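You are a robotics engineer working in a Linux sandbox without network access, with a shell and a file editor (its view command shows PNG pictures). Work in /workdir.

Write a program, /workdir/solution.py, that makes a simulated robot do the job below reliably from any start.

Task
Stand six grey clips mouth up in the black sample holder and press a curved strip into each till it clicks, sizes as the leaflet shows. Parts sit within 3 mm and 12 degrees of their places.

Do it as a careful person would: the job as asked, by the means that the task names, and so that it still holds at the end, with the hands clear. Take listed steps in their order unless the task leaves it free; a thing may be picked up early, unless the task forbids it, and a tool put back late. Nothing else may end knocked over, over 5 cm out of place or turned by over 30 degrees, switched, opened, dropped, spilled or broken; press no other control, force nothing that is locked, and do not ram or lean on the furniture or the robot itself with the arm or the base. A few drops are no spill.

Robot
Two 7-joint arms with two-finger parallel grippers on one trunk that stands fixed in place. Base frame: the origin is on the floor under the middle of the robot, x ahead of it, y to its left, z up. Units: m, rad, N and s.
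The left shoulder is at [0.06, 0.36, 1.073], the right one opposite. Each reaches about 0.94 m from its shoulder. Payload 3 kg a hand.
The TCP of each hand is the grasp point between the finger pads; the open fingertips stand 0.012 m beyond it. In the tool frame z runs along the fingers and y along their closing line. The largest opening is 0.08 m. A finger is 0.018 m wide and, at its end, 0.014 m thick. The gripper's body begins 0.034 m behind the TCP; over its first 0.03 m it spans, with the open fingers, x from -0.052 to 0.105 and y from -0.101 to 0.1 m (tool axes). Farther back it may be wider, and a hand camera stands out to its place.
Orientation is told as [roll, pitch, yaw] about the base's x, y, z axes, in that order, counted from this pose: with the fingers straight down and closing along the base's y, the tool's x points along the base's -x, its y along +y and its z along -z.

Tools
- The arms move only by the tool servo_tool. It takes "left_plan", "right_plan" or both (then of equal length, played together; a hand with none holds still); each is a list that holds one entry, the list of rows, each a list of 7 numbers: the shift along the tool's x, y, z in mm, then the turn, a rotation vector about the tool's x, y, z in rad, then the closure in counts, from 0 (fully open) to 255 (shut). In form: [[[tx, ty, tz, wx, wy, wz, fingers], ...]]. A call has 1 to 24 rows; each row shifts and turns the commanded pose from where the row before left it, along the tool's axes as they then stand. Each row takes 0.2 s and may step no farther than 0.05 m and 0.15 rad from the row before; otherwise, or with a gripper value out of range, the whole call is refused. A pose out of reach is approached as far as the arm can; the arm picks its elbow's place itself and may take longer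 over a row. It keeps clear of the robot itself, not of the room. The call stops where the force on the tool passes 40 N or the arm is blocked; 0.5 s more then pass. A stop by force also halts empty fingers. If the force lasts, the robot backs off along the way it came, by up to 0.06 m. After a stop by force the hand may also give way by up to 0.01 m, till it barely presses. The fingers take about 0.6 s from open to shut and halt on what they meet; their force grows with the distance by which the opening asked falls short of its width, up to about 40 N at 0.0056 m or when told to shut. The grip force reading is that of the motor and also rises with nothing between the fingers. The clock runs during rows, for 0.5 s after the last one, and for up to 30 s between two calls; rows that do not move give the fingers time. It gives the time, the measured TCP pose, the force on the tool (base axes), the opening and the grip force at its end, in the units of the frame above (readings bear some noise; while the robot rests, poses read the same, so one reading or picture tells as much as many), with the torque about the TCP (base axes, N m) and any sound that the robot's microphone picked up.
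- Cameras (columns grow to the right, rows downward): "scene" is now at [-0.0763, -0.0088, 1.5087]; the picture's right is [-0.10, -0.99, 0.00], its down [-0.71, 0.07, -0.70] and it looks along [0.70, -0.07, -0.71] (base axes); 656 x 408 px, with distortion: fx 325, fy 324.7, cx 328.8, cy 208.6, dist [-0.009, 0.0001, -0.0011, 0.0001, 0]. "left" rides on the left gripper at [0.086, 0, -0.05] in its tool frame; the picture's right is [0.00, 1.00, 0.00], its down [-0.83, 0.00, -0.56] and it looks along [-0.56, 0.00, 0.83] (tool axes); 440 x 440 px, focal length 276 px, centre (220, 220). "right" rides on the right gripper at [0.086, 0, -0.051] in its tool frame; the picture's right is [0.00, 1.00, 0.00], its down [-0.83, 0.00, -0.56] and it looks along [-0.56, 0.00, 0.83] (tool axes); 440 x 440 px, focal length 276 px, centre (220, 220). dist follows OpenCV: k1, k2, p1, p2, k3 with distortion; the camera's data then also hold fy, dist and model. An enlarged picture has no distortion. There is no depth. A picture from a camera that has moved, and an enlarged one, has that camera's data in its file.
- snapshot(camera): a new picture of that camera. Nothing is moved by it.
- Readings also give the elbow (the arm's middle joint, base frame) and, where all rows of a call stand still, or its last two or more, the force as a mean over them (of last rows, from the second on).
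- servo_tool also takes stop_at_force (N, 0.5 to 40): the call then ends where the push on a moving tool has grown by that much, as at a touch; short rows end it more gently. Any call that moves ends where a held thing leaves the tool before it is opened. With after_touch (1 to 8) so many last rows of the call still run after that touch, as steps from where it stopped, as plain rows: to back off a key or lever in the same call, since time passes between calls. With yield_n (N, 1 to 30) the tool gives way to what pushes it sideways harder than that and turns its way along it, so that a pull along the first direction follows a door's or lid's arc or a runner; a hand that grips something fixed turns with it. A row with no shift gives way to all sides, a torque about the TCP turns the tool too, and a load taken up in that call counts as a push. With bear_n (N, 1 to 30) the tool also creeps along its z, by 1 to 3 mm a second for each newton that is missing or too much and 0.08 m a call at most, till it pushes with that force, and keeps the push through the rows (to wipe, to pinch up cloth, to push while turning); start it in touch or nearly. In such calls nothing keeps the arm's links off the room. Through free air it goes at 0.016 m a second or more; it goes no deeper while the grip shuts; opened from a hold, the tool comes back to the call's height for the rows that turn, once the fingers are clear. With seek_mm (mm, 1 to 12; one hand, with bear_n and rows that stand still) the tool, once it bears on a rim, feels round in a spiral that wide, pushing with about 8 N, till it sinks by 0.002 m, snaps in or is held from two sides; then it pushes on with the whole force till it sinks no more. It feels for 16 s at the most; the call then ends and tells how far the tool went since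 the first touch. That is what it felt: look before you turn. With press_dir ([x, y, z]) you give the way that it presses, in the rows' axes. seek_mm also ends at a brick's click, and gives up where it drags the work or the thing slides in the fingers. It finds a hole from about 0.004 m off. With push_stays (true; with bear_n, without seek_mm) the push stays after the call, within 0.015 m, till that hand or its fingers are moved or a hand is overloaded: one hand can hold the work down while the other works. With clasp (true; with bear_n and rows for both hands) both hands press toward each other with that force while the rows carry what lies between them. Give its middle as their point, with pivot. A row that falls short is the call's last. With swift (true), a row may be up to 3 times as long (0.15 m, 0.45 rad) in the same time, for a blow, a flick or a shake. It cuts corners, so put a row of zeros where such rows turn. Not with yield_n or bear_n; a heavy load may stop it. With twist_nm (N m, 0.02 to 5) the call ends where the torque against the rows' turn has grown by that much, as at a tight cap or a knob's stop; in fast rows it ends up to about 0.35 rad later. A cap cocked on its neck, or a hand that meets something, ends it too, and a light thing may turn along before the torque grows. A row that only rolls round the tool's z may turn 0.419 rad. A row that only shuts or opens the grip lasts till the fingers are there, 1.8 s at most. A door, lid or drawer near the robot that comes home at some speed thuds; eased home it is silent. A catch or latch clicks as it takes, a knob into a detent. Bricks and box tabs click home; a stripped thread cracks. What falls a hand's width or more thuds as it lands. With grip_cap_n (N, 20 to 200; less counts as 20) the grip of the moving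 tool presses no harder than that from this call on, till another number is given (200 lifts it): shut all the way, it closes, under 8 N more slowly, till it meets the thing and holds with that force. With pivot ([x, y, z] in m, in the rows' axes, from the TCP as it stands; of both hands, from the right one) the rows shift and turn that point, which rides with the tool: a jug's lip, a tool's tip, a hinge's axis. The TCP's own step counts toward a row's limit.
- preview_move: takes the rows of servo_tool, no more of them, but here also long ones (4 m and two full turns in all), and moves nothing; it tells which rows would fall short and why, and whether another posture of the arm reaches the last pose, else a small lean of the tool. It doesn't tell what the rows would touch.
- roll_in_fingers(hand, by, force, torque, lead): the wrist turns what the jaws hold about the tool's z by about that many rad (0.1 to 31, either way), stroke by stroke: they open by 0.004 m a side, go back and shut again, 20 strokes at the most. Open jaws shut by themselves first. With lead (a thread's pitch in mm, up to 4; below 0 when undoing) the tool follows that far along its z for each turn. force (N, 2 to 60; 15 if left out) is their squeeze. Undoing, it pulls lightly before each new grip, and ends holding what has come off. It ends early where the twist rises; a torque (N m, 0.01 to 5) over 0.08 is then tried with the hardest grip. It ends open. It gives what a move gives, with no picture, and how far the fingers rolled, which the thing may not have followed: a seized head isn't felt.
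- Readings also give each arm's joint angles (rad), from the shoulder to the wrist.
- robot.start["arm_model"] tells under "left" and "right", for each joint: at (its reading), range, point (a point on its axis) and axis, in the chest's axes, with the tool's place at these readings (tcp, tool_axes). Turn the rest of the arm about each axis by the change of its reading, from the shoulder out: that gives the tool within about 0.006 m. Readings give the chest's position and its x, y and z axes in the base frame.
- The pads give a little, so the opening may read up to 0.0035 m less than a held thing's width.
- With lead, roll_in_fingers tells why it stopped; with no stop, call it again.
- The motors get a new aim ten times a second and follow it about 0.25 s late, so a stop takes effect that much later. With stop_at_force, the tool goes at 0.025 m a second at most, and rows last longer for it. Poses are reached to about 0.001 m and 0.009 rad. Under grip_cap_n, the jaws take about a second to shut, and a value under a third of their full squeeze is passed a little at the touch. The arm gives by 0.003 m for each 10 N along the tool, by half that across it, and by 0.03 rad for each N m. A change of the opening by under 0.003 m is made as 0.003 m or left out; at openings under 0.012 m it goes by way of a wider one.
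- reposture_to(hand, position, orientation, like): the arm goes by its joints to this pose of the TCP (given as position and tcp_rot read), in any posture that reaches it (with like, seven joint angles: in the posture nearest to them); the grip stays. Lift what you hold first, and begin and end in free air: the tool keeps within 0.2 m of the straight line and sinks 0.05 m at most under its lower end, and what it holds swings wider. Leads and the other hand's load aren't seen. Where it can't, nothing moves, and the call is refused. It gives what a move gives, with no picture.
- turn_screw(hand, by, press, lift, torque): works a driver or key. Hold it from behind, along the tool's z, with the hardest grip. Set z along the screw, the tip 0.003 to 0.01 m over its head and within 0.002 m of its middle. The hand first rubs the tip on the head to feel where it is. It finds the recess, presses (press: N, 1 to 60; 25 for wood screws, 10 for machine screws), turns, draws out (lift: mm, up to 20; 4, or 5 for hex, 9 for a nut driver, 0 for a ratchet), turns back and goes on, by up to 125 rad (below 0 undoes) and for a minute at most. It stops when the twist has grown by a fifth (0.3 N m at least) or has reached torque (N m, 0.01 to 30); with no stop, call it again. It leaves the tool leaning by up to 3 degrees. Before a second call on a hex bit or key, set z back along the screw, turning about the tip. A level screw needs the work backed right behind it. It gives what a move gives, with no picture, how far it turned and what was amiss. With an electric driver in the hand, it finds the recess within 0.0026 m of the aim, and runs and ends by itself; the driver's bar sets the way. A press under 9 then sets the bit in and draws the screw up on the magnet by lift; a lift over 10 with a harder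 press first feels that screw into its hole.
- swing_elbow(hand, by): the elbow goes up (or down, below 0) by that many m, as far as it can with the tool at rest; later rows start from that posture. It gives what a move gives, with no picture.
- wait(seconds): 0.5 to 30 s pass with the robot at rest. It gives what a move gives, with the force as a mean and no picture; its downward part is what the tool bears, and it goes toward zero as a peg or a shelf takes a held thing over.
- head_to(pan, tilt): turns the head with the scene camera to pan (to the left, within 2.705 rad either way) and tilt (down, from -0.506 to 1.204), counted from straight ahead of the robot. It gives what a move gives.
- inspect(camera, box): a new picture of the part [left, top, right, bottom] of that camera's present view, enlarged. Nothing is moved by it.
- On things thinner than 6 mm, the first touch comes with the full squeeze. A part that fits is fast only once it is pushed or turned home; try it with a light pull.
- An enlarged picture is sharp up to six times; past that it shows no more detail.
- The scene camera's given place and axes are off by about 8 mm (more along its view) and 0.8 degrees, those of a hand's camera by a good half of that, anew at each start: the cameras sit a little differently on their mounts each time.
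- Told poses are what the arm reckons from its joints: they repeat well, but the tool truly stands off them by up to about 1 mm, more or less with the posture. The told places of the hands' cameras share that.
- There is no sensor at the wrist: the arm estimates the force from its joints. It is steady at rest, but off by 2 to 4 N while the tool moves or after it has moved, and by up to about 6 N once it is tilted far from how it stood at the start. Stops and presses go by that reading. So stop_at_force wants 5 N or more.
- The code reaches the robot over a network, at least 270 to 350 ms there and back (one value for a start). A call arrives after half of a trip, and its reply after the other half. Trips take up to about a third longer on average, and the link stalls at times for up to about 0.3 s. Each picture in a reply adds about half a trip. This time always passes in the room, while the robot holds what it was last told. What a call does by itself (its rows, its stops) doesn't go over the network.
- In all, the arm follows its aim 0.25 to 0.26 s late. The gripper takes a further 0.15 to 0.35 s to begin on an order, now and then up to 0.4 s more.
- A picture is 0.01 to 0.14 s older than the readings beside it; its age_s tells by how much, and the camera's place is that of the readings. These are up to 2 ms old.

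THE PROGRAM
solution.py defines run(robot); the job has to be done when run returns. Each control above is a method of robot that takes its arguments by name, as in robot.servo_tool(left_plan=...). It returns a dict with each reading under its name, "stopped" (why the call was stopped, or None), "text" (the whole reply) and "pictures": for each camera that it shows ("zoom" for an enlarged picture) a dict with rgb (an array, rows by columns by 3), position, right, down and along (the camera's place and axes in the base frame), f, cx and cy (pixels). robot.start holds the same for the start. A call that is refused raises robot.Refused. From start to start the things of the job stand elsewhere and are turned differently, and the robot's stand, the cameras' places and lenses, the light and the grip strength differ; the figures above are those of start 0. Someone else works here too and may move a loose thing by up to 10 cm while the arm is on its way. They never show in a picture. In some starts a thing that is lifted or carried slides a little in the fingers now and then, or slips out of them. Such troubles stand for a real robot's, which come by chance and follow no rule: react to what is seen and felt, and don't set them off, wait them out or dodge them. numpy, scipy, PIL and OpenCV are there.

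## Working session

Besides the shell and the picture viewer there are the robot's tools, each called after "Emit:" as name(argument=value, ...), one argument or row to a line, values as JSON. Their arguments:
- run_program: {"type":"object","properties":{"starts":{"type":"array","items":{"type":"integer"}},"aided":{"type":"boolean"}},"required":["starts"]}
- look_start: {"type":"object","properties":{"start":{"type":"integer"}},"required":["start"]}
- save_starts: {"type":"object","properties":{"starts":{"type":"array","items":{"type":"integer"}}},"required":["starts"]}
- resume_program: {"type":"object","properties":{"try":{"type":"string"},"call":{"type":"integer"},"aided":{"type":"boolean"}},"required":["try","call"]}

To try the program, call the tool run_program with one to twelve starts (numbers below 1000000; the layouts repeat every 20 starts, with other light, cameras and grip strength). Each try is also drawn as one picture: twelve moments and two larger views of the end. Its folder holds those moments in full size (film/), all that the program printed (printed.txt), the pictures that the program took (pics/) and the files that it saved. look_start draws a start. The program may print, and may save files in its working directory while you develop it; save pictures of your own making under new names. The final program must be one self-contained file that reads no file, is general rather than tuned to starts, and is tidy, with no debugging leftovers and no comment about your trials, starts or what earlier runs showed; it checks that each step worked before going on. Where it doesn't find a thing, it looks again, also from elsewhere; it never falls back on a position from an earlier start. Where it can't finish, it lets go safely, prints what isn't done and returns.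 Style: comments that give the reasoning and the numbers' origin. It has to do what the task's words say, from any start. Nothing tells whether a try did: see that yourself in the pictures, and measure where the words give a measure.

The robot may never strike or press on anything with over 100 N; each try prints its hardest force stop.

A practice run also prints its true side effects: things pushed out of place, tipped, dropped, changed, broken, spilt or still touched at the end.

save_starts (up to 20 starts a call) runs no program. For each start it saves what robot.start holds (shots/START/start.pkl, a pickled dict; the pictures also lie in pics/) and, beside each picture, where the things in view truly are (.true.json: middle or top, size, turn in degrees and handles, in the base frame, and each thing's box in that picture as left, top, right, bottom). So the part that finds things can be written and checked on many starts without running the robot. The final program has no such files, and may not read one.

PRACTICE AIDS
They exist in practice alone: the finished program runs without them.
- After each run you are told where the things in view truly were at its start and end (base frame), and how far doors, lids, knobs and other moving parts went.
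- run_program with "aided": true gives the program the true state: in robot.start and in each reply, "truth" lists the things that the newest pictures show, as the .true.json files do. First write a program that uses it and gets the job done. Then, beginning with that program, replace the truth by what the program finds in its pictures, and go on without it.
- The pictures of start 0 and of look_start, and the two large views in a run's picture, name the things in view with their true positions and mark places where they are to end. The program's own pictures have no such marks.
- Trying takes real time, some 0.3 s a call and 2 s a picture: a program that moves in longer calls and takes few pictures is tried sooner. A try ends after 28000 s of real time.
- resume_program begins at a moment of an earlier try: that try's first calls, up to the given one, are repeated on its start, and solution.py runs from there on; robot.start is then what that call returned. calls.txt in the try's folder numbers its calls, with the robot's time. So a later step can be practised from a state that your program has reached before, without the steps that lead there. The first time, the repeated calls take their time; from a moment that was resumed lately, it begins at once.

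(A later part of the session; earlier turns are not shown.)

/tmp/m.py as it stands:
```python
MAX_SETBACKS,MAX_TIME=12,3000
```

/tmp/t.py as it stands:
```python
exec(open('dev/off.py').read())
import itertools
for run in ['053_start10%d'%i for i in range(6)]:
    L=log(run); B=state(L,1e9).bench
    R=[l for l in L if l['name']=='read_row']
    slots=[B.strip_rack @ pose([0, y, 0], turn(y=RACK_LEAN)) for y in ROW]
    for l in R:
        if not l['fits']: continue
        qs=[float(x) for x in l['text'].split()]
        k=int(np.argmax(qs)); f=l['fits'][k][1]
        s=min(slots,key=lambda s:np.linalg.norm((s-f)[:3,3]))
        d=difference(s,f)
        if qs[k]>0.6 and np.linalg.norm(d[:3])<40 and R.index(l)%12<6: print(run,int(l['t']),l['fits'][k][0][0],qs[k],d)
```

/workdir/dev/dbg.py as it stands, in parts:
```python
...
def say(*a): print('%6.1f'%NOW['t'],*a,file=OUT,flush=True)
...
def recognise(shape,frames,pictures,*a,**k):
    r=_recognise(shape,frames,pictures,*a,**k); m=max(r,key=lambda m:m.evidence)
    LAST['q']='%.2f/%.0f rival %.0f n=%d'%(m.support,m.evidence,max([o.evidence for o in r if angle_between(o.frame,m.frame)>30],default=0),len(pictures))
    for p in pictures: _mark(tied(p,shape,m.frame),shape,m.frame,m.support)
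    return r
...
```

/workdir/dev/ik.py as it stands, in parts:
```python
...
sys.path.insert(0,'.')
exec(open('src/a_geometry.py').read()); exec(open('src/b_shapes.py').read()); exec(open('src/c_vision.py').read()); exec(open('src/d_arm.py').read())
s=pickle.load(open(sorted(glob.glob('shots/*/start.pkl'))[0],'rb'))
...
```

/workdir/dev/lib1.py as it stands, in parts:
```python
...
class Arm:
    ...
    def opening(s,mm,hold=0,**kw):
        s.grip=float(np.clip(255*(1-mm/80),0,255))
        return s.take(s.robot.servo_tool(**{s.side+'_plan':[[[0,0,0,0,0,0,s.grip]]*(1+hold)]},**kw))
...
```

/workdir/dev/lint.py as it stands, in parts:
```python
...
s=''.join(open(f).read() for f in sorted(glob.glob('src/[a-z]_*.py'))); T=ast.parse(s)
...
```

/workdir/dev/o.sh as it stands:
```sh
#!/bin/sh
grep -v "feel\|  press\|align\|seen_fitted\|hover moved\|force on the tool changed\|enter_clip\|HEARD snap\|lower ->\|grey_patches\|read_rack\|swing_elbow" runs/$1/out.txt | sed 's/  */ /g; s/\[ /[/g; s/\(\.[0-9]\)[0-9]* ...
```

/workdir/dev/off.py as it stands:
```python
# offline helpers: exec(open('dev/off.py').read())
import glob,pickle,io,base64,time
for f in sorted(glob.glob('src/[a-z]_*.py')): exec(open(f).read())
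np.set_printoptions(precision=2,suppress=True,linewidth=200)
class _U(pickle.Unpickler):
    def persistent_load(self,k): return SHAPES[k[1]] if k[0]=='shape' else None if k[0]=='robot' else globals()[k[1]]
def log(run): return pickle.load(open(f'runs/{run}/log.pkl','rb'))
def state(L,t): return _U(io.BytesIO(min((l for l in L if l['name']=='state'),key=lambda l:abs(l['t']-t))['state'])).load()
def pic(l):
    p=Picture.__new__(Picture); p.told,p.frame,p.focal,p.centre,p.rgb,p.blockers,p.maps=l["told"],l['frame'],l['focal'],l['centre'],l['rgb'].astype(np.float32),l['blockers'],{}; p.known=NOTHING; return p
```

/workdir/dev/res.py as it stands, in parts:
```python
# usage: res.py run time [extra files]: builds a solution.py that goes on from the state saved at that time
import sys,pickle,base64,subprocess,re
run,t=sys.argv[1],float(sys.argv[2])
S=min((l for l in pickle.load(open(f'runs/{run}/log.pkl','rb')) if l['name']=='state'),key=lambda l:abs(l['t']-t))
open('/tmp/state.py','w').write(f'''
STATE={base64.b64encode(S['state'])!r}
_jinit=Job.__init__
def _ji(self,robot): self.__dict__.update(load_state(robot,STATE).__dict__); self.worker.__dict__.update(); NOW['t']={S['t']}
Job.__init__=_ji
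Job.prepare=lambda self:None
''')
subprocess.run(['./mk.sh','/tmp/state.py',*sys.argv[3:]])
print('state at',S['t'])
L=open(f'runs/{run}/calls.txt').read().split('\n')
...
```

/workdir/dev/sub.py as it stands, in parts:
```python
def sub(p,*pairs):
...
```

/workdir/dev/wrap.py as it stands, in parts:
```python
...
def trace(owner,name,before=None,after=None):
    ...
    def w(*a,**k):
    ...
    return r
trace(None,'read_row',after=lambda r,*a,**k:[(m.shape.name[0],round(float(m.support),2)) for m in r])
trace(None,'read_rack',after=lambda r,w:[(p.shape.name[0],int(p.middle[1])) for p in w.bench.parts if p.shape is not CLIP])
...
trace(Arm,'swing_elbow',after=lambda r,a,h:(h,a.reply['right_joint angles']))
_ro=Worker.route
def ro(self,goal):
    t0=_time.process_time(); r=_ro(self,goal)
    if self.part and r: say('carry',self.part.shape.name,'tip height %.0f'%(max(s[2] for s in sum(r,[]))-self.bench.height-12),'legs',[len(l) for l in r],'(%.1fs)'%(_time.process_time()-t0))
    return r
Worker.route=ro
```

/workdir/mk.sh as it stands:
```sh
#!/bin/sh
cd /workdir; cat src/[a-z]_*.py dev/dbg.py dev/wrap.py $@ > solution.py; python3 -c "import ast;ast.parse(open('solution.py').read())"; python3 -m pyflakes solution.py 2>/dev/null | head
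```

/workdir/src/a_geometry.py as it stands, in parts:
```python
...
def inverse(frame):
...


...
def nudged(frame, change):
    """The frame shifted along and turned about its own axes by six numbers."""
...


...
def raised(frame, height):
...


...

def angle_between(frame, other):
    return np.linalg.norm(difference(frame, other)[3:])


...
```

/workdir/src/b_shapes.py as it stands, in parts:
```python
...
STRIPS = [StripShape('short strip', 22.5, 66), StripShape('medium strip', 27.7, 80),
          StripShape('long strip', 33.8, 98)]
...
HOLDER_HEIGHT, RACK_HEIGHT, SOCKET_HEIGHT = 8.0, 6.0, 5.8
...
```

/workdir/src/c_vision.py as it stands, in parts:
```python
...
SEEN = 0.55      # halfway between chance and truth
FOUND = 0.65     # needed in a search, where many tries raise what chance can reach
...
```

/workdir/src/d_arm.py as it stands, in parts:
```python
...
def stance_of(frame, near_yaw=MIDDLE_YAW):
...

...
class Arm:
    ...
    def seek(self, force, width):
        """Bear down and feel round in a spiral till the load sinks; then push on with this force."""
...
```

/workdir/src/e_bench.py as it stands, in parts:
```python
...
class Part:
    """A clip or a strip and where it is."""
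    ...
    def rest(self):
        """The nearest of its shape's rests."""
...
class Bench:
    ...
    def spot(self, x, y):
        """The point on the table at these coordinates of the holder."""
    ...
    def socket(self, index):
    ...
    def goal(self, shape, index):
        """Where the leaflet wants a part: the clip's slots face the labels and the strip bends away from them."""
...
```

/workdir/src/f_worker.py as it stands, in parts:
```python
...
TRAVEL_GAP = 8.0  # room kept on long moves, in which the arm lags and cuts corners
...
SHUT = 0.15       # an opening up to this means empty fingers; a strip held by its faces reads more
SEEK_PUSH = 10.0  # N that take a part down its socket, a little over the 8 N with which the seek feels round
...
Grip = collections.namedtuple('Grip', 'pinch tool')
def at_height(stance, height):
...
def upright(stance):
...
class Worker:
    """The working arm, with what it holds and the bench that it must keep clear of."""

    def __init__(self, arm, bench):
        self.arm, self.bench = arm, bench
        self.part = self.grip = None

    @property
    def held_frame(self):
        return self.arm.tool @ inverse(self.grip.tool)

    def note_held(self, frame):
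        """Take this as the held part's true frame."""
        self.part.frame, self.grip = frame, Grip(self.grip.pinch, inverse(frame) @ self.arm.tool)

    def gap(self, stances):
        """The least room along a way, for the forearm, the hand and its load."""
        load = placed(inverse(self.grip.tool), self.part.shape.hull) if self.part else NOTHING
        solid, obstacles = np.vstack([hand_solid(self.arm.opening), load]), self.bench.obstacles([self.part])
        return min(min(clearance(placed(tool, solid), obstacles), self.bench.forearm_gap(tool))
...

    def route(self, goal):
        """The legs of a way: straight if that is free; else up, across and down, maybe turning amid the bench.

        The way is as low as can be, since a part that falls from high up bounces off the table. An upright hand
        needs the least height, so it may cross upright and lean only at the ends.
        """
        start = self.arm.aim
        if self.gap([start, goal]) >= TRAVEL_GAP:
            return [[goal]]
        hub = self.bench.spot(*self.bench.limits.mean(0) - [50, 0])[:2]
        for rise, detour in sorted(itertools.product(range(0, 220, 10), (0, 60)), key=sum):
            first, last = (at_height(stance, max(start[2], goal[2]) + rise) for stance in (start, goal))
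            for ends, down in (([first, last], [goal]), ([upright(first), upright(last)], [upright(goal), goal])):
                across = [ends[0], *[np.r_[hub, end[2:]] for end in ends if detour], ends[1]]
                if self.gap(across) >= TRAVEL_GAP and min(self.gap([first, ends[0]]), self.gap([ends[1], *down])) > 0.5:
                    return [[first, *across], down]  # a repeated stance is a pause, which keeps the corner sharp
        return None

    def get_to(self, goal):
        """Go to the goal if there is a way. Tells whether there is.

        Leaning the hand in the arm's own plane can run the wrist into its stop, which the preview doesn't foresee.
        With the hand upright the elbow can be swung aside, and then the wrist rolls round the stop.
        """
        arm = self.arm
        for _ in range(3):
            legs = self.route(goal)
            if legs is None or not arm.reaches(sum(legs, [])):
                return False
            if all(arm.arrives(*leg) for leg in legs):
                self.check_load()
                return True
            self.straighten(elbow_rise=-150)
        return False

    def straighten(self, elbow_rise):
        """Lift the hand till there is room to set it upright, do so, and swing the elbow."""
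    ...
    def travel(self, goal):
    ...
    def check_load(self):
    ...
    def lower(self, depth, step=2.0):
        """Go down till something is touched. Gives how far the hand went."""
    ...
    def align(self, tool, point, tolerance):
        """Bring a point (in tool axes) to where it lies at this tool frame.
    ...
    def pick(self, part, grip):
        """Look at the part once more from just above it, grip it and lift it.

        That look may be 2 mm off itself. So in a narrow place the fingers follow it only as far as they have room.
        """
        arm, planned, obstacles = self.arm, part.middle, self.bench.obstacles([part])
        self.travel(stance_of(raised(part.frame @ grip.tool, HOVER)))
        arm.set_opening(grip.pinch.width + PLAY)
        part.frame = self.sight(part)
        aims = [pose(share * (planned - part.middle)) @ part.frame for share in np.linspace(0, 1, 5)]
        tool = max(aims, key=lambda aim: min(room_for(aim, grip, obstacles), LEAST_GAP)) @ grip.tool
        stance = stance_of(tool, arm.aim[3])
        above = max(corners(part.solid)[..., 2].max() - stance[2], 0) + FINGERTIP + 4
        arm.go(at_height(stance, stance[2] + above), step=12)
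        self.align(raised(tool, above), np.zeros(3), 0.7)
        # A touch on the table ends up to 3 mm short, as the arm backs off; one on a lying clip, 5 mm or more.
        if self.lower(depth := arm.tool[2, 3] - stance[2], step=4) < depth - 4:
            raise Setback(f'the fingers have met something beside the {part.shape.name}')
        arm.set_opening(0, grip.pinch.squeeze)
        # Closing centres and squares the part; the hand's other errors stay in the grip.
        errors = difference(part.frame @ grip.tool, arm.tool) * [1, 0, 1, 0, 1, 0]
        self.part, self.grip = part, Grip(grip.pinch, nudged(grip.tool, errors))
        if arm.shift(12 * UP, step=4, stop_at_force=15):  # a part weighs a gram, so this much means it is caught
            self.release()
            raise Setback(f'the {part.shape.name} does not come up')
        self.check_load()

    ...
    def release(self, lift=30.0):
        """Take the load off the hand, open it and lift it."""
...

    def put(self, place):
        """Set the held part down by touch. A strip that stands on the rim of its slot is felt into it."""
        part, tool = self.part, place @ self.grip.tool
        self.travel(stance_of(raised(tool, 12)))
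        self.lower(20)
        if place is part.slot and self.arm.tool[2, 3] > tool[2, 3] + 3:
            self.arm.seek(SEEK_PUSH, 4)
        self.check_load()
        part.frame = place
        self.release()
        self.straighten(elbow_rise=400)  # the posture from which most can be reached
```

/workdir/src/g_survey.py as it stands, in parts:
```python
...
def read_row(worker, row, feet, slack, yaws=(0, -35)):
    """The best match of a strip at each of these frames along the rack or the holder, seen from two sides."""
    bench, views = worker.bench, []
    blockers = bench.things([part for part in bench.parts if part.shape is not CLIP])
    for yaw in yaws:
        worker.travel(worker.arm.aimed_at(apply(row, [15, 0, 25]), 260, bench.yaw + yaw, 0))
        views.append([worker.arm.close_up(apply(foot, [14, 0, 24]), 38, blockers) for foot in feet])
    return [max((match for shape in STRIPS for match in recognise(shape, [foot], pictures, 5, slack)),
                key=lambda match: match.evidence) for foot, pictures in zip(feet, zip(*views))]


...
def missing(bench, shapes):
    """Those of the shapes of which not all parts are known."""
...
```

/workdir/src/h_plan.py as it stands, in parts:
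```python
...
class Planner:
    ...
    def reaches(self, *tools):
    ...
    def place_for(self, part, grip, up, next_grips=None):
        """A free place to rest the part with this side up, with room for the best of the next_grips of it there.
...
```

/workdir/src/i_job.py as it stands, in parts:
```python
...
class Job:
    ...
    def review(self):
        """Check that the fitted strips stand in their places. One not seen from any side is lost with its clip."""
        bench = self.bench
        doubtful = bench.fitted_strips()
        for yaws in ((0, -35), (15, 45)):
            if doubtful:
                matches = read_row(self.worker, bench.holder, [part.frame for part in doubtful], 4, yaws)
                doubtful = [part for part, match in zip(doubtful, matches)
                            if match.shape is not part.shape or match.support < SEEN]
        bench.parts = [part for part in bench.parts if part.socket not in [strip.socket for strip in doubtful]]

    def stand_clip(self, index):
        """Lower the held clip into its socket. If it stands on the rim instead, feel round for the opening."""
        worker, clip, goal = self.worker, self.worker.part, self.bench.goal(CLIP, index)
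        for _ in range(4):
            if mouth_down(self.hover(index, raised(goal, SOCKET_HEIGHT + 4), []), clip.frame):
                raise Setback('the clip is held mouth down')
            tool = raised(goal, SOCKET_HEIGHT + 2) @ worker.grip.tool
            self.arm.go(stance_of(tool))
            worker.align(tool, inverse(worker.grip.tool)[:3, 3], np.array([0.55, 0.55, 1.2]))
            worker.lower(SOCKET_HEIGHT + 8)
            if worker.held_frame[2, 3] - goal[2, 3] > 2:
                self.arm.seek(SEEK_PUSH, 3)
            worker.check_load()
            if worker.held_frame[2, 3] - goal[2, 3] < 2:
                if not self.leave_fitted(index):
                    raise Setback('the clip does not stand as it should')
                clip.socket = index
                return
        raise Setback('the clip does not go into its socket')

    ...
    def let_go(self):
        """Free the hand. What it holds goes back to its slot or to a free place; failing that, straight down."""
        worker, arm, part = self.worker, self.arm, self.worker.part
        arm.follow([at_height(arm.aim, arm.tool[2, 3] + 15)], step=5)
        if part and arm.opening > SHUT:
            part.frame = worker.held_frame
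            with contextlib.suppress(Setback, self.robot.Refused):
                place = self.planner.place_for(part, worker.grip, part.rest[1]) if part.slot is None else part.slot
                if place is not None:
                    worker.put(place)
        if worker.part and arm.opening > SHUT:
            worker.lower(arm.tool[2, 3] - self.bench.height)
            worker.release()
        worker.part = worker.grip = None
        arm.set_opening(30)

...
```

```bash
cd /workdir; sed -i 's/for l in R:/for i,l in enumerate(R):/; s/R.index(l)%12<6/i%12<6/' /tmp/t.py; python3 /tmp/t.py | head -60
```

```text
053_start100 17 l 0.95 [-0.69  0.17  1.84 -0.04  0.11 -0.12]
053_start100 17 s 0.97 [ 0.4   0.22 -0.23 -0.24 -0.13 -0.23]
053_start100 17 m 0.94 [-0.8   0.59  1.08 -0.16  1.31 -0.24]
053_start100 17 l 0.99 [ 0.09  0.66  0.72 -0.22 -0.79 -0.14]
053_start100 17 s 0.99 [-0.8   1.45  1.76 -0.3  -0.7  -0.21]
053_start100 17 m 0.99 [-1.36  1.88  2.06  0.13  0.35  0.19]
053_start101 16 l 0.96 [-1.24 -0.29  1.38 -0.06  0.31  0.19]
053_start101 16 s 0.91 [-0.3  -0.12 -0.13 -0.2  -0.06  0.  ]
053_start101 16 m 0.93 [-1.32  0.24  1.27 -0.13  0.96  0.01]
053_start101 16 l 0.98 [-0.55  0.36  1.04 -0.1  -0.71  0.12]
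053_start101 16 s 0.95 [-1.44  1.96  2.87  0.1  -1.26  0.86]
053_start101 16 m 0.99 [-2.12  2.81  3.45  0.35 -0.53  1.11]
053_start102 14 l 0.95 [-1.24  0.94  0.5  -0.07  0.31  0.1 ]
053_start102 14 s 0.97 [-0.67  0.98 -0.25 -0.05 -0.58  0.24]
053_start102 14 m 0.98 [-1.48  1.95  1.1   0.5  -0.12  0.57]
053_start102 14 l 0.98 [-1.49  1.63  1.23 -0.1  -1.29  0.09]
053_start102 14 s 1.0 [-0.97  1.46  0.44 -0.41 -0.6  -0.36]
053_start102 14 m 0.98 [-2.22  2.23  1.58  0.3   0.77  0.22]
053_start103 18 l 0.95 [-0.78  1.55  0.51  0.    1.32  0.07]
053_start103 18 s 0.93 [-0.02  1.55 -1.12 -0.05  0.43 -0.04]
053_start103 18 m 0.93 [-1.04  2.17  0.94  0.41  0.07  0.33]
053_start103 18 l 0.93 [-0.35  0.64 -0.26 -0.38  0.94 -0.42]
053_start103 18 s 1.0 [-0.79  2.1   1.08 -0.67 -1.18 -0.17]
053_start103 18 m 1.0 [-2.77  3.68  3.06  0.23 -0.28  0.67]
053_start103 779 l 0.96 [-0.85  1.12  0.61 -0.05  0.35  0.02]
053_start103 829 m 0.77 [17.33  3.64 -5.64 -1.87  0.5   3.36]
053_start103 853 s 0.75 [ 7.59  2.07 -9.74 -2.    6.41  9.96]
053_start103 877 m 0.78 [16.94  3.72 -5.42 -1.8   1.51  3.33]
053_start103 900 l 0.74 [  8.03   0.79 -12.24  -6.09   4.7    1.95]
053_start103 924 s 0.79 [ 8.22  2.06 -9.98 -2.12  6.04  9.75]
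053_start103 948 m 0.77 [17.09  3.95 -5.86 -1.55  1.86  4.14]
053_start104 17 l 0.96 [-1.73  0.25  1.22 -0.21 -0.42 -0.07]
053_start104 17 s 0.95 [-0.53  0.68 -0.96 -0.29  0.32 -0.25]
053_start104 17 m 0.94 [-2.3   0.89  1.12 -0.39  2.07 -0.38]
053_start104 17 l 0.98 [-1.31  1.    0.87 -0.24 -0.65 -0.14]
053_start104 17 s 0.99 [-0.97  1.17  1.13 -1.02 -1.03 -0.36]
053_start104 17 m 0.96 [-1.44  0.96  0.58 -0.32  0.94 -0.36]
053_start105 15 l 0.95 [-1.48  0.75  0.92 -0.08  1.63  0.16]
053_start105 15 s 0.95 [-0.76  0.59  0.46 -0.28 -0.42 -0.15]
053_start105 15 m 0.96 [-1.28  1.2   1.26  0.19  0.52  0.23]
053_start105 15 l 0.98 [-0.74  0.39  0.66 -0.28  0.42 -0.15]
053_start105 15 s 0.98 [-0.24  0.22 -0.43 -0.55  0.3  -0.67]
053_start105 15 m 0.99 [-1.81  2.17  2.21  0.19  0.27  0.46]
```

```bash
cd /workdir; for d in runs/053_* runs/04[24]_*; do grep -h read_row $d/out.txt | tail -1 | cut -c1-130; done; grep -n "norm((" src/*.py
```

```text
 678.4 read_row -> [('l', 0.97), ('s', 0.88), ('m', 0.93), ('l', 0.97), ('s', 0.97), ('m', 0.94)] (3.6s)
 658.1 read_row -> [('l', 0.96), ('s', 0.87), ('m', 0.94), ('l', 0.97), ('s', 0.91), ('m', 0.96)] (2.7s)
 877.0 read_row -> [('l', 0.96), ('s', 0.97), ('m', 0.96), ('l', 0.97), ('s', 0.93), ('m', 0.94)] (3.8s)
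1163.7 read_row -> [('s', 0.24), ('s', 0.16), ('s', 0.29), ('s', 0.28), ('s', 0.2)] (2.5s)
 727.0 read_row -> [('l', 0.97), ('s', 0.9), ('m', 0.95), ('l', 0.96), ('s', 0.97), ('m', 0.89)] (4.1s)
 659.4 read_row -> [('l', 0.97), ('s', 0.84), ('m', 0.96), ('l', 0.96), ('s', 0.94), ('m', 0.92)] (3.1s)
 774.3 read_row -> [('l', 0.97), ('s', 0.98), ('m', 0.93), ('l', 0.97), ('s', 0.93), ('m', 0.97)] (3.2s)
 914.6 read_row -> [('l', 0.98), ('s', 0.8), ('m', 0.91), ('l', 0.96), ('s', 0.98), ('m', 0.95)] (4.0s)
 670.0 read_row -> [('l', 0.97), ('s', 0.83), ('m', 0.91), ('l', 0.93), ('s', 0.9), ('m', 0.91)] (4.0s)
 671.7 read_row -> [('l', 0.96), ('s', 0.9), ('m', 0.93), ('l', 0.99), ('s', 0.94), ('m', 0.94)] (2.6s)
1084.9 read_row -> [('l', 0.95), ('s', 0.88), ('m', 0.93), ('l', 0.95), ('s', 0.95), ('m', 0.93)] (3.8s)
  35.8 read_row -> [('l', 0.94), ('s', 0.92), ('m', 0.9), ('l', 0.96), ('s', 0.92), ('m', 0.96)] (4.3s)
 731.7 read_row -> [('l', 0.98), ('s', 0.92), ('m', 0.97), ('l', 0.97), ('s', 0.92), ('m', 0.97)] (2.5s)
 980.2 read_row -> [('s', 0.26), ('s', 0.17), ('s', 0.15), ('s', 0.26), ('s', 0.28), ('s', 0.16)] (2.7s)
  21.8 read_row -> [('l', 0.94), ('s', 0.91), ('m', 0.91), ('l', 0.96), ('s', 0.95), ('m', 0.96)] (2.8s)
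 690.2 read_row -> [('l', 0.96), ('s', 0.91), ('m', 0.95), ('l', 0.95), ('s', 0.95), ('m', 0.95)] (2.6s)
src/d_arm.py:55:        count = max(np.linalg.norm((end - start)[:3]) / step, np.linalg.norm((end - start)[3:]) / swing, 1)
src/g_survey.py:119:    slots = [slot for slot in slots if all(np.linalg.norm((part.frame - slot)[:3, 3]) > 8 for part in bench.parts)]
```

```bash
cd /workdir/dev; cat > /tmp/e.py <<'E'
from sub import sub
sub('src/f_worker.py',
'''    def route(self, goal):
        """The legs of a way: straight if that is free; else up, across and down, maybe turning amid the bench.

        The way is as low as can be, since a part that falls from high up bounces off the table. An upright hand
        needs the least height, so it may cross upright and lean only at the ends.
        """
        start = self.arm.aim
        if self.gap([start, goal]) >= TRAVEL_GAP:
            return [[goal]]
        hub = self.bench.spot(*self.bench.limits.mean(0) - [50, 0])[:2]
        for rise, detour in sorted(itertools.product(range(0, 220, 10), (0, 60)), key=sum):
            first, last = (at_height(stance, max(start[2], goal[2]) + rise) for stance in (start, goal))
            for ends, down in (([first, last], [goal]), ([upright(first), upright(last)], [upright(goal), goal])):
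                across = [ends[0], *[np.r_[hub, end[2:]] for end in ends if detour], ends[1]]
                if self.gap(across) >= TRAVEL_GAP and min(self.gap([first, ends[0]]), self.gap([ends[1], *down])) > 0.5:
                    return [[first, *across], down]  # a repeated stance is a pause, which keeps the corner sharp
        return None
''','''    def routes(self, goal):
        """The legs of free ways: straight if that is free; else up, across and down, maybe turning amid the bench.

        The lowest comes first, since a part that falls from high up bounces off the table. An upright hand needs
        the least height, so it may cross upright and lean only at the ends; but a leaning one reaches farther.
        """
        start, manners = self.arm.aim, [np.copy, upright]
        if self.gap([start, goal]) >= TRAVEL_GAP:
            yield [[goal]]
            return
        hub = self.bench.spot(*self.bench.limits.mean(0) - [50, 0])[:2]
        for rise, detour in sorted(itertools.product(range(0, 220, 10), (0, 60)), key=sum):
            first, last = (at_height(stance, max(start[2], goal[2]) + rise) for stance in (start, goal))
            for manner in tuple(manners):
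                ends, down = [manner(first), manner(last)], [upright(goal), goal] if manner is upright else [goal]
                across = [ends[0], *[np.r_[hub, end[2:]] for end in ends if detour], ends[1]]
                if self.gap(across) >= TRAVEL_GAP and min(self.gap([first, ends[0]]), self.gap([ends[1], *down])) > 0.5:
                    manners.remove(manner)
                    yield [[first, *across], down]  # a repeated stance is a pause, which keeps the corner sharp
''',
'''            legs = self.route(goal)
            if legs is None or not arm.reaches(sum(legs, [])):
                return False
''','''            legs = next((legs for legs in self.routes(goal) if arm.reaches(sum(legs, []))), None)
            if legs is None:
                return False
''',
'''        self.part, self.grip = part, Grip(grip.pinch, nudged(grip.tool, errors))
''','''        self.part, self.grip = part, Grip(grip.pinch, nudged(grip.tool, errors))
        if part.slot is not None:
            part.slot = self.held_frame
''',
'''    def put(self, place):
        """Set the held part down by touch. A strip that stands on the rim of its slot is felt into it."""
        part, tool = self.part, place @ self.grip.tool
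        self.travel(stance_of(raised(tool, 12)))
        self.lower(20)
        if place is part.slot and self.arm.tool[2, 3] > tool[2, 3] + 3:
            self.arm.seek(SEEK_PUSH, 4)
        self.check_load()
        part.frame = place
        self.release()
        self.straighten(elbow_rise=400)  # the posture from which most can be reached
''','''    def sink(self, place, width):
        """Lower the held part into its socket or slot; from the rim, feel round this wide. Tells whether it is in."""
        self.lower(self.held_frame[2, 3] - place[2, 3] + 6)
        if self.held_frame[2, 3] - place[2, 3] > 2:
            self.arm.seek(SEEK_PUSH, width)
        self.check_load()
        return self.held_frame[2, 3] - place[2, 3] < 2

    def put(self, place):
        """Set the held part down by touch."""
        self.travel(stance_of(raised(place, 12) @ self.grip.tool))
        self.lower(20)
        self.check_load()
        self.part.frame = place
        self.release()
        self.straighten(elbow_rise=400)  # the posture from which most can be reached

    def put_back(self):
        """Return the held strip to its slot, which is 7 mm deep. It is let go only once it is in."""
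        for width in (3, 4, 5, 6):
            tool = raised(self.part.slot, 10) @ self.grip.tool
            self.travel(stance_of(tool))
            self.align(tool, inverse(self.grip.tool)[:3, 3], np.array([0.55, 0.55, 1.2]))
            if self.sink(self.part.slot, width):
                self.release()
                return
''')
sub('src/i_job.py',
'''            worker.lower(SOCKET_HEIGHT + 8)
            if worker.held_frame[2, 3] - goal[2, 3] > 2:
                self.arm.seek(SEEK_PUSH, 3)
            worker.check_load()
            if worker.held_frame[2, 3] - goal[2, 3] < 2:
''','''            if worker.sink(goal, 3):
''',
'''        """Lower the held clip into its socket. If it stands on the rim instead, feel round for the opening."""
''','''        """Measure the held clip against its socket and stand it in there."""
''',
'''        if part and arm.opening > SHUT:
            part.frame = worker.held_frame
            with contextlib.suppress(Setback, self.robot.Refused):
                place = self.planner.place_for(part, worker.grip, part.rest[1]) if part.slot is None else part.slot
                if place is not None:
                    worker.put(place)
        if worker.part and arm.opening > SHUT:
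            worker.lower(arm.tool[2, 3] - self.bench.height)
''','''        if worker.loaded and part.slot is not None:
            with contextlib.suppress(Setback, self.robot.Refused):
                worker.put_back()
        if worker.loaded:
            part.frame = worker.held_frame
            with contextlib.suppress(Setback, self.robot.Refused):
                if (place := self.planner.place_for(part, worker.grip, part.rest[1])) is not None:
                    worker.put(place)
        if worker.loaded:
            worker.lower(arm.tool[2, 3] - self.bench.height)
''',
'''                matches = read_row(self.worker, bench.holder, [part.frame for part in doubtful], 4, yaws)
                doubtful = [part for part, match in zip(doubtful, matches)
                            if match.shape is not part.shape or match.support < SEEN]
''','''                shapes = read_row(self.worker, bench.holder, [part.frame for part in doubtful], 4, yaws)
                doubtful = [part for part, shape in zip(doubtful, shapes) if shape is not part.shape]
''')
sub('src/f_worker.py',
'''    def note_held(self, frame):''','''    @property
    def loaded(self):
        return self.part is not None and self.arm.opening > SHUT

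    def note_held(self, frame):''')
sub('src/g_survey.py',
'''    """The best match of a strip at each of these frames along the rack or the holder, seen from two sides."""
''','''    """Which strip, if any, stands at each of these frames along the rack or the holder, seen from two sides.

    One that has toppled can pass for another size, but then its foot is found farther off than the 4 mm of error.
    """
''',
'''    return [max((match for shape in STRIPS for match in recognise(shape, [foot], pictures, 5, slack)),
                key=lambda match: match.evidence) for foot, pictures in zip(feet, zip(*views))]
''','''    matches = [max((match for shape in STRIPS for match in recognise(shape, [foot], pictures, 5, slack)),
                   key=lambda match: match.evidence) for foot, pictures in zip(feet, zip(*views))]
    return [match.shape if match.support > FOUND and distance_between(match.frame, foot) < 8 else None
            for match, foot in zip(matches, feet)]
''',
'''all(np.linalg.norm((part.frame - slot)[:3, 3]) > 8 for part in bench.parts)]
    for slot, best in zip(slots, read_row(worker, bench.strip_rack, slots, slack=2)):
        if best.support > FOUND:
            bench.parts.append(Part(best.shape, slot, slot))
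''','''all(distance_between(part.frame, slot) > 8 for part in bench.parts)]
    for slot, shape in zip(slots, read_row(worker, bench.strip_rack, slots, slack=2)):
        if shape in missing(bench, STRIPS):
            bench.parts.append(Part(shape, slot, slot))
''')
sub('src/a_geometry.py','''def angle_between(frame, other):''','''def distance_between(frame, other):
    return np.linalg.norm((other - frame)[:3, 3])


def angle_between(frame, other):''')
sub('dev/dbg.py'.replace('dbg','wrap') if 'read_row' in open('wrap.py').read() else 'dev/dbg.py',
"[(m.shape.name[0],round(float(m.support),2)) for m in r]","[m and m.name[0] for m in r]",
'''_ro=Worker.route
def ro(self,goal):
    t0=_time.process_time(); r=_ro(self,goal)
    if self.part and r: say('carry',self.part.shape.name,'tip height %.0f'%(max(s[2] for s in sum(r,[]))-self.bench.height-12),'legs',[len(l) for l in r],'(%.1fs)'%(_time.process_time()-t0))
    return r
Worker.route=ro''','''_ro=Worker.routes
def ro(self,goal):
    for r in _ro(self,goal):
        if self.part: say('carry',self.part.shape.name,'tip height %.0f'%(max(s[2] for s in sum(r,[]))-self.bench.height-12),'legs',[len(l) for l in r])
        yield r
Worker.routes=ro
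trace(Worker,'sink',after=lambda r,w,p,wd:(r,wd,(w.held_frame-p)[:3,3]))''')
E
PYTHONPATH=. python3 /tmp/e.py; cd ..; python3 dev/lint.py; awk 'length>120' src/*.py; grep -n "\.route\b\|route(" src/*.py dev/x_*.py dev/mc.py; python3 dev/res.py 053_start103 740.7 /tmp/m.py;  python3 dev/res.py 053_start103 826.2 /tmp/m.py
```

```text
unused ['_', 'run']
undefined set()
blank lines before ----||def pose(position=(0, 0, 0), rotat
blank lines before ----||def boxes(*spans):|    """The soli
1808 lines
dev/x_drop.py:24:            DROPPED.add(key); legs=self.route(goal); way=subdivided([self.arm.aim,*sum(legs,[])],3,2)
dev/x_moving.py:9:        DROPPED.add(key); legs=self.route(goal); way=subdivided([self.arm.aim,*legs[0]],3,1e3)
dev/x_strips.py:9:        DROPPED.add(key); legs=self.route(goal); way=subdivided([self.arm.aim,*legs[0]],3,1e3)
state at 740.7
526 739.3 s servo_tool
527 740.7 s servo_tool
528 741.1 s inspect
529 741.7 s preview_move
530 742.1 s preview_move
531 742.6 s preview_move
532 743.0 s preview_move
state at 826.2
597 824.7 s swing_elbow
598 826.2 s servo_tool
599 826.6 s preview_move
```

```bash
cd /workdir; sed -i 's/legs=self.route(goal)/legs=next(self.routes(goal))/' dev/x_*.py; python3 dev/res.py 053_start103 826.2 /tmp/m.py >/dev/null; sed -n 595,600p runs/053_start103/calls.txt
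```

```text
595 822.2 s servo_tool
596 823.6 s servo_tool
597 824.7 s swing_elbow
598 826.2 s servo_tool
599 826.6 s preview_move
600 829.4 s servo_tool
```

Emit:
resume_program(
  try="053_start103",
  call=598,
)

```text
start 103: the program ran to its end; ended at 1598 s after 573 calls; force stops 3, the hardest at 42 N; side effects: none; picture: runs/054_start103/film.png
truly, at the start (base frame, m): upright grey clip middle [0.76, -0.111, 0.747], turned 128.0 degrees; upright grey clip middle [0.742, 0.03, 0.747], turned 104.0 degrees; upright grey clip middle [0.588, -0.142, 0.747], turned -149.0 degrees; upright grey clip middle [0.637, 0.043, 0.747], turned -107.0 degrees; upright grey clip middle [0.664, -0.252, 0.747], turned -57.0 degrees; upright grey clip middle [0.8, -0.24, 0.747], turned 100.0 degrees; short sample strip middle [0.812, -0.154, 0.762], turned -90.0 degrees; short sample strip middle [0.812, -0.046, 0.762], turned -90.0 degrees; medium sample strip middle [0.817, -0.19, 0.765], turned -90.0 degrees; medium sample strip middle [0.817, -0.082, 0.765], turned -90.0 degrees; long sample strip middle [0.825, -0.01, 0.768], turned -90.0 degrees; long sample strip middle [0.825, -0.118, 0.768], turned -90.0 degrees; white sample box lid flap middle [0.595, 0.16, 0.741], turned to 0.0 degrees (shut 90.0, open 0.0); white sample box right lid wing middle [0.479, 0.253, 0.741], turned to 0.0 degrees (shut 90.0, open 0.0); white sample box lid middle [0.595, 0.256, 0.741], turned to 0.0 degrees (shut 90.0, open 0.0); ink pad middle [0.51, -0.598, 0.828], turned -180.0 degrees
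truly, at the end (base frame, m): upright grey clip middle [0.711, -0.19, 0.755], turned -90.0 degrees; upright grey clip middle [0.711, -0.01, 0.755], turned -90.0 degrees; upright grey clip middle [0.711, -0.081, 0.755], turned -90.0 degrees; upright grey clip middle [0.71, -0.046, 0.755], turned -90.0 degrees; upright grey clip middle [0.711, -0.118, 0.755], turned -90.0 degrees; upright grey clip middle [0.711, -0.154, 0.755], turned -90.0 degrees; short sample strip middle [0.716, -0.046, 0.766], turned -89.0 degrees; short sample strip middle [0.719, -0.01, 0.765], turned -90.0 degrees; medium sample strip middle [0.725, -0.118, 0.768], turned -89.0 degrees; medium sample strip middle [0.725, -0.081, 0.768], turned -90.0 degrees; long sample strip middle [0.733, -0.19, 0.77], turned -90.0 degrees; long sample strip middle [0.733, -0.153, 0.77], turned -88.0 degrees; leaflet middle [0.944, -0.13, 0.873], turned -90.0 degrees; white sample box right side middle [0.469, 0.462, 0.741], turned to 0.0 degrees (shut 90.0, open 0.0); white sample box lid flap middle [0.595, 0.16, 0.741], turned to 0.0 degrees (shut 90.0, open 0.0); white sample box right back ear middle [0.469, 0.357, 0.741], turned to 0.0 degrees (shut 90.0, open 0.0)
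truly, parts that move: white sample box lid flap turns from 90 (shut) to 0 (open) degrees: 0 at the start, 0 to 0 on the way, 0 at the end; white sample box right lid wing turns from 90 (shut) to 0 (open) degrees: 0 at the start, 0 to 0 on the way, 0 at the end; white sample box lid turns from 90 (shut) to 0 (open) degrees: 0 at the start, 0 to 0 on the way, 0 at the end; white sample box right side turns from 90 (shut) to 0 (open) degrees: 0 at the start, 0 to 0 on the way, 0 at the end; white sample box right back ear turns from 90 (shut) to 0 (open) degrees: 0 at the start, 0 to 0 on the way, 0 at the end; white sample box right front ear turns from 90 (shut) to 0 (open) degrees: -0 at the start, -0 to -0 on the way, -0 at the end; white sample box left lid wing turns from 90 (shut) to 0 (open) degrees: 0 at the start, 0 to 0 on the way, 0 at the end
```

```bash
cd /workdir; dev/o.sh 054_start103 190 | head -100; grep "passed 40" runs/054_start103/out.txt
```

```text
 826.2 == STEP long strip 5
 834.9 read_row -> [None, None, None, None, None, None] (3.5s)
 851.8 unreachable [821. -14. 898. 70. 12. 0.]
 851.8 unreachable [814. 12. 833. -50. -8. 0.]
 851.8 unreachable [810. 16. 859. -50. 0. 0.]
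 851.8 unreachable [815. 10. 898. -50. 12. 0.]
 851.8 unreachable [834. -10. 898. 130. 12. 0.]
 851.8 unreachable [834. -10. 898. 130. 12. 0.]
 857.1 examine -> [824.6 -0.0 744.3] => long strip at [827.2 26.3 767.8] up=[0.6 -0.7 -0.3] yaw=-145 q=0.8/139 rival 127 n=2 lean (18.3s)
 857.1 next_move -> long strip at [827.2 26.3 767.8] up=[0.6 -0.7 -0.3] yaw=-145 slack 0.0: NONE (0.1s)
 857.1 unreachable [846. 26. 869. 180. 36. 0.]
 857.1 unreachable [846. 23. 869. 180. 36. 0.]
 857.1 unreachable [846. 20. 869. 180. 36. 0.]
 857.1 unreachable [846. 23. 869. 180. 36. 0.]
 857.1 unreachable [846. 35. 869. 180. 36. 0.]
 857.1 unreachable [846. 17. 869. 180. 36. 0.]
 857.1 unreachable [846. 20. 869. 180. 36. 0.]
 857.1 unreachable [846. 38. 869. 180. 36. 0.]
 857.1 unreachable [845. 14. 869. 180. 36. 0.]
 857.1 unreachable [846. 17. 869. 180. 36. 0.]
 857.1 unreachable [846. 20. 869. 180. 36. 0.]
 857.1 unreachable [846. 38. 869. 180. 36. 0.]
 857.1 unreachable [845. 14. 869. 180. 36. 0.]
 857.1 unreachable [846. 17. 869. 180. 36. 0.]
 857.1 unreachable [845. 14. 869. 180. 36. 0.]
 857.1 unreachable [846. 41. 869. 180. 36. 0.]
 857.1 unreachable [845. 11. 869. 180. 36. 0.]
 857.1 unreachable [846. 41. 869. 180. 36. 0.]
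 857.1 unreachable [845. 11. 869. 180. 36. 0.]
 857.1 unreachable [846. 41. 869. 180. 36. 0.]
 857.1 unreachable [845. 11. 869. 180. 36. 0.]
 857.1 unreachable [846. 44. 869. 180. 36. 0.]
 857.1 unreachable [845. 8. 869. 180. 36. 0.]
 857.1 unreachable [846. 44. 869. 180. 36. 0.]
 857.1 unreachable [845. 8. 869. 180. 36. 0.]
 857.1 unreachable [846. 44. 869. 180. 36. 0.]
 857.1 unreachable [845. 8. 869. 180. 36. 0.]
 857.1 unreachable [846. 47. 869. 180. 36. 0.]
 857.1 unreachable [846. 47. 869. 180. 36. 0.]
 857.1 unreachable [846. 47. 869. 180. 36. 0.]
 857.1 unreachable [842. 5. 869. 180. 36. 0.]
 857.1 unreachable [844. 50. 869. 180. 36. 0.]
 857.1 unreachable [842. 2. 869. 180. 36. 0.]
 857.1 unreachable [844. 53. 869. 180. 36. 0.]
 857.1 unreachable [842. -1. 869. 180. 36. 0.]
 857.1 unreachable [842. -1. 869. 180. 36. 0.]
 857.1 unreachable [844. 56. 869. 180. 36. 0.]
 857.1 nudge_for -> long strip at [827.2 26.3 767.8] up=[0.6 -0.7 -0.3] yaw=-145 None (2.9s)
 857.1 SETBACK no long strip is found that the hand can take q 0.7/127 rival 0 n=2
 857.1 == STEP long strip 5
 900.9 read_row -> [None, None, None, None, None, None] (3.6s)
 917.8 unreachable [820. -14. 898. 70. 12. 0.]
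 917.8 unreachable [813. 12. 833. -50. -8. 0.]
 917.8 unreachable [810. 16. 859. -50. 0. 0.]
 917.8 unreachable [815. 10. 898. -50. 12. 0.]
 917.8 unreachable [834. -11. 898. 130. 12. 0.]
 917.8 unreachable [834. -11. 898. 130. 12. 0.]
 922.9 examine -> [824.4 -0.1 744.3] => long strip at [829.0 26.8 766.8] up=[0.5 0.6 -0.5] yaw=121 q=0.7/131 rival 126 n=2 lean (19.0s)
 922.9 unreachable [825. 28. 869. -5. 2. -6.]
 922.9 unreachable [825. 28. 869. -5. 2. -6.]
 922.9 unreachable [825. 28. 869. -5. 2. -6.]
 922.9 unreachable [823. 28. 869. 177. 42. 6.]
 922.9 next_move -> long strip at [829.0 26.8 766.8] up=[0.5 0.6 -0.5] yaw=121 slack 1.5: w=60.3 pick [824.2 27.6 774.5 -3.7 -26.8 -5.9] to [592.6 17.5 761.7 0.3 15. -0. ] (1.3s)
 949.9 SETBACK the long strip is no longer where it was q 0.4
 953.4 == STEP long strip 5
 961.5 read_row -> [None, None, None, None, None, None] (3.4s)
 979.8 unreachable [818. -21. 859. 70. 0. 0.]
 979.8 unreachable [820. -14. 898. 70. 12. 0.]
 979.8 unreachable [813. 12. 833. -50. -8. 0.]
 979.8 unreachable [810. 16. 859. -50. 0. 0.]
 979.8 unreachable [815. 10. 898. -50. 12. 0.]
 979.8 unreachable [834. -11. 898. 130. 12. 0.]
 979.8 unreachable [834. -11. 898. 130. 12. 0.]
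 986.0 examine -> [824.3 -0.1 744.3] => long strip at [826.6 25.9 768.7] up=[0.6 -0.6 -0.2] yaw=-149 q=0.7/132 rival 130 n=2 lean (18.7s)
 986.0 next_move -> long strip at [826.6 25.9 768.7] up=[0.6 -0.6 -0.2] yaw=-149 slack 3.0: NONE (0.4s)
 986.0 next_move -> long strip at [826.6 25.9 768.7] up=[0.6 -0.6 -0.2] yaw=-149 slack 0: NONE (0.1s)
 986.0 unreachable [845. 26. 869. 180. 36. 0.]
 986.0 unreachable [845. 29. 869. 180. 36. 0.]
 986.0 unreachable [845. 23. 869. 180. 36. 0.]
 986.0 unreachable [845. 26. 869. 180. 36. 0.]
 986.0 unreachable [845. 20. 869. 180. 36. 0.]
 986.0 unreachable [845. 23. 869. 180. 36. 0.]
 986.0 unreachable [845. 35. 869. 180. 36. 0.]
 986.0 unreachable [845. 17. 869. 180. 36. 0.]
 986.0 unreachable [845. 20. 869. 180. 36. 0.]
 986.0 unreachable [845. 23. 869. 180. 36. 0.]
 986.0 unreachable [845. 38. 869. 180. 36. 0.]
 986.0 unreachable [845. 14. 869. 180. 36. 0.]
 986.0 unreachable [845. 17. 869. 180. 36. 0.]
 986.0 unreachable [845. 20. 869. 180. 36. 0.]
 986.0 unreachable [845. 14. 869. 180. 36. 0.]
 986.0 unreachable [845. 17. 869. 180. 36. 0.]
 986.0 unreachable [845. 14. 869. 180. 36. 0.]
 986.0 unreachable [845. 41. 869. 180. 36. 0.]
 986.0 unreachable [845. 41. 869. 180. 36. 0.]
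 986.0 unreachable [843. 11. 869. 180. 36. 0.]
 986.0 unreachable [843. 11. 869. 180. 36. 0.]
 986.0 unreachable [845. 44. 869. 180. 36. 0.]
 986.0 unreachable [843. 8. 869. 180. 36. 0.]
 986.0 unreachable [845. 44. 869. 180. 36. 0.]
```

```bash
cd /workdir; dev/o.sh 054_start103 190 | grep -v unreachable | awk '$1>986' | head -60; python3 dev/show.py runs/054_start103 4 examine | tail -1
```

```text
1029.8 read_row -> [None, None, None, None, None, None] (3.4s)
1051.7 examine -> [824.5 0.0 744.3] => long strip at [837.0 -7.7 763.7 ] up=[-0.8 0.1 0.4] yaw=-163 q=0.8/170 rival 0 n=2 (1.7s)
1051.7 next_move -> long strip at [837.0 -7.7 763.7 ] up=[-0.8 0.1 0.4] yaw=-163 slack 4.5: w=7.4 pick [841.5 -4.5 785.6 5.5 -25.3 -7.7] to [673.3 47.7 763.8 30.3 -15. 0. ] (6.2s)
1073.8 pick -> q=0.7 [838.1 -7. 763.7 ] w=6.7 dev [-0.2 0. 0.7 0. 0.1 0. ]
1073.8 carry long strip tip height 57 legs [3, 2]
1073.8 carry long strip tip height 67 legs [3, 1]
1089.6 == STEP long strip 5
1089.6 next_move -> long strip at [665.8 43.3 742.9] up=[-0.7 0. 0.6] yaw=-150 slack 4.5: w=7.4 pick [672.9 47.5 758.0 210.3 41.7 -0. ] to GOAL (0.0s)
1105.4 pick -> q=0.9 [665.3 42.1 742.9] w=7.0 dev [0.4 0. 0.3 0. -0.2 0. ]
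1105.4 carry long strip tip height 47 legs [3, 1]
1119.1 carry long strip tip height 43 legs [3, 1]
1145.0 STOP right [707.2 -188.7 773.7] [-4.5 -1.8 3.5] the force on the tool passed its limit at 41 N (the readings are
1145.0 press_home -> False F=[-4.5 -1.8 3.5] foot z 2.4 (0.0s)
1147.1 carry long strip tip height 48 legs [3, 1]
1153.6 carry long strip tip height 43 legs [3, 1]
1180.7 STOP right [707.6 -188.4 773.8] [-2. -2.7 2.8] the force on the tool passed its limit at 42 N (the readings are
1180.7 press_home -> False F=[-2. -2.7 2.8] foot z 2.5 (0.0s)
1182.7 carry long strip tip height 48 legs [3, 1]
1189.5 carry long strip tip height 43 legs [3, 1]
1216.6 STOP right [707.7 -188.5 773.6] [-2.1 -0.6 3.5] the force on the tool passed its limit at 42 N (the readings are
1216.6 press_home -> False F=[-2.1 -0.6 3.5] foot z 2.5 (0.0s)
1218.6 carry long strip tip height 48 legs [3, 1]
1225.3 carry long strip tip height 43 legs [3, 1]
1228.2 SETBACK the clip is no longer in its socket q 0.5
1230.3 carry long strip tip height 19 legs [1]
1244.5 == STEP clip 5
1253.2 read_row -> [None, None, None, None, None, None] (4.5s)
1309.6 examine -> [641.7 -257.9 744.3] => None q=nothing n=3 (74.2s)
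1346.6 examine -> [710.4 -190.3 744.3] => clip at [708.3 -189.6 755.2] up=[0. 1. 0.] yaw=-90 q=0.9/340 rival 166 n=2 lean (24.8s)
1379.0 examine -> [641.7 -257.9 744.3] => long strip at [643.3 -256.3 742.9] up=[-0.7 -0. 0.6] yaw=-179 q=0.9/213 rival 0 n=2 (2.2s)
1379.0 next_move -> clip at [708.3 -189.6 755.2] up=[0. 1. 0.] yaw=-90 slack 0.0: w=14.4 pick [701.1 -189.6 767.0 179.8 44. 0. ] to [607.7 -301.0 753.5 -29.6 -46. 0. ] (1.2s)
1397.4 pick -> q=0.9 [710.0 -187.4 755.2] w=13.3 dev [-0.3 0. -1.3 0. 0.2 0. ]
1397.4 carry clip tip height 38 legs [3, 2]
1403.7 STOP right [651.1 -247.4 789.4] [2.5 0.7 -0.4] : the held thing left the tool; the commanded pose is now the mea
1403.7 SETBACK the right arm was stopped: stopped in row 22 (right hand): the held thing left the tool; the commanded pose is now the measured one q 0.9
1406.7 == STEP clip 5
1421.0 examine -> [628.0 -224.5 744.3] => clip at [628.7 -223.9 741.5] up=[-0. 1. 0.] yaw=-45 q=0.9/391 rival 119 n=2 (4.5s)
1421.0 next_move -> clip at [628.7 -223.9 741.5] up=[-0. 1. 0.] yaw=-45 slack 1.5: NONE (0.4s)
1421.0 next_move -> clip at [628.7 -223.9 741.5] up=[-0. 1. 0.] yaw=-45 slack 0: w=13.9 pick [632.2 -227.5 752.7 -45.4 0. -0. ] to [645.4 -302.4 752.7 60.3 0. -0. ] (0.2s)
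1441.0 pick -> q=0.8 [627.8 -222.4 741.5] w=12.9 dev [-1.1 0. 0.0 0. -0.1 0. ]
1441.0 carry clip tip height 34 legs [3, 1]
1456.2 == STEP clip 5
1456.2 next_move -> clip at [643.0 -306.7 741.5] up=[0. 1. 0.] yaw=60 slack 1.5: w=14.4 pick [649.2 -310.3 753.3 -29.6 44. 0. ] to [607.7 -301.0 753.5 -29.6 -46. 0. ] (0.4s)
1469.3 pick -> q=0.9 [643.7 -306.4 741.5] w=13.3 dev [0.0 0. -1.4 0. -0.2 0. ]
1469.3 carry clip tip height 25 legs [3, 1]
1485.6 == STEP clip 5
1485.6 next_move -> clip at [618.0 -306.9 746.2] up=[0. 0. 1.] yaw=60 slack 1.5: w=14.4 pick [621.9 -309.1 760.6 150.3 -24. -0. ] to GOAL (0.6s)
1501.7 pick -> q=0.9 [622.4 -307.4 746.2] w=13.3 dev [0.3 0. -0.8 0. 0.0 0. ]
1501.7 carry clip tip height 40 legs [3, 2]
1514.4 carry clip tip height 38 legs [3, 1]
1526.1 STOP right [702.6 -189.3 769.1] [0.6 -1.8 -1. ] it sank and bears again, or is held from two sides; the commande
1526.1 SEEK foot [-1.2 -0.1 0.0] F [0.6 -1.8 -1. ] stance [-0.5 -1. -5.3 -0.1 -0.7 -0.2] | ['stopped', 'text', 'time', 'the right tool went since the first touch', 'chest position', 'chest a
1526.1 sink -> (np.True_, 3, array([-1.2, -0.1, 0.0])) (0.0s)
1530.7 == STEP long strip 5
1530.7 next_move -> long strip at [643.3 -256.3 742.9] up=[-0.7 -0. 0.6] yaw=-179 slack 4.5: w=7.4 pick [649.6 -256.2 757.1 180.6 25.7 -0. ] to GOAL (0.2s)
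1548.4 pick -> q=0.9 [645.9 -254.1 742.9] w=6.7 dev [0.3 0. 0.3 0. 0.0 0. ]
1548.4 carry long strip tip height 38 legs [1]
1559.7 carry long strip tip height 46 legs [3, 1]
1575.0 press_home -> True F=[1.4 -2.1 -0.4] foot z 2.1 (0.0s)
1589.8 read_row -> ['s', 'm', 'l', 's', 'm', 'l'] (4.0s)
17
```

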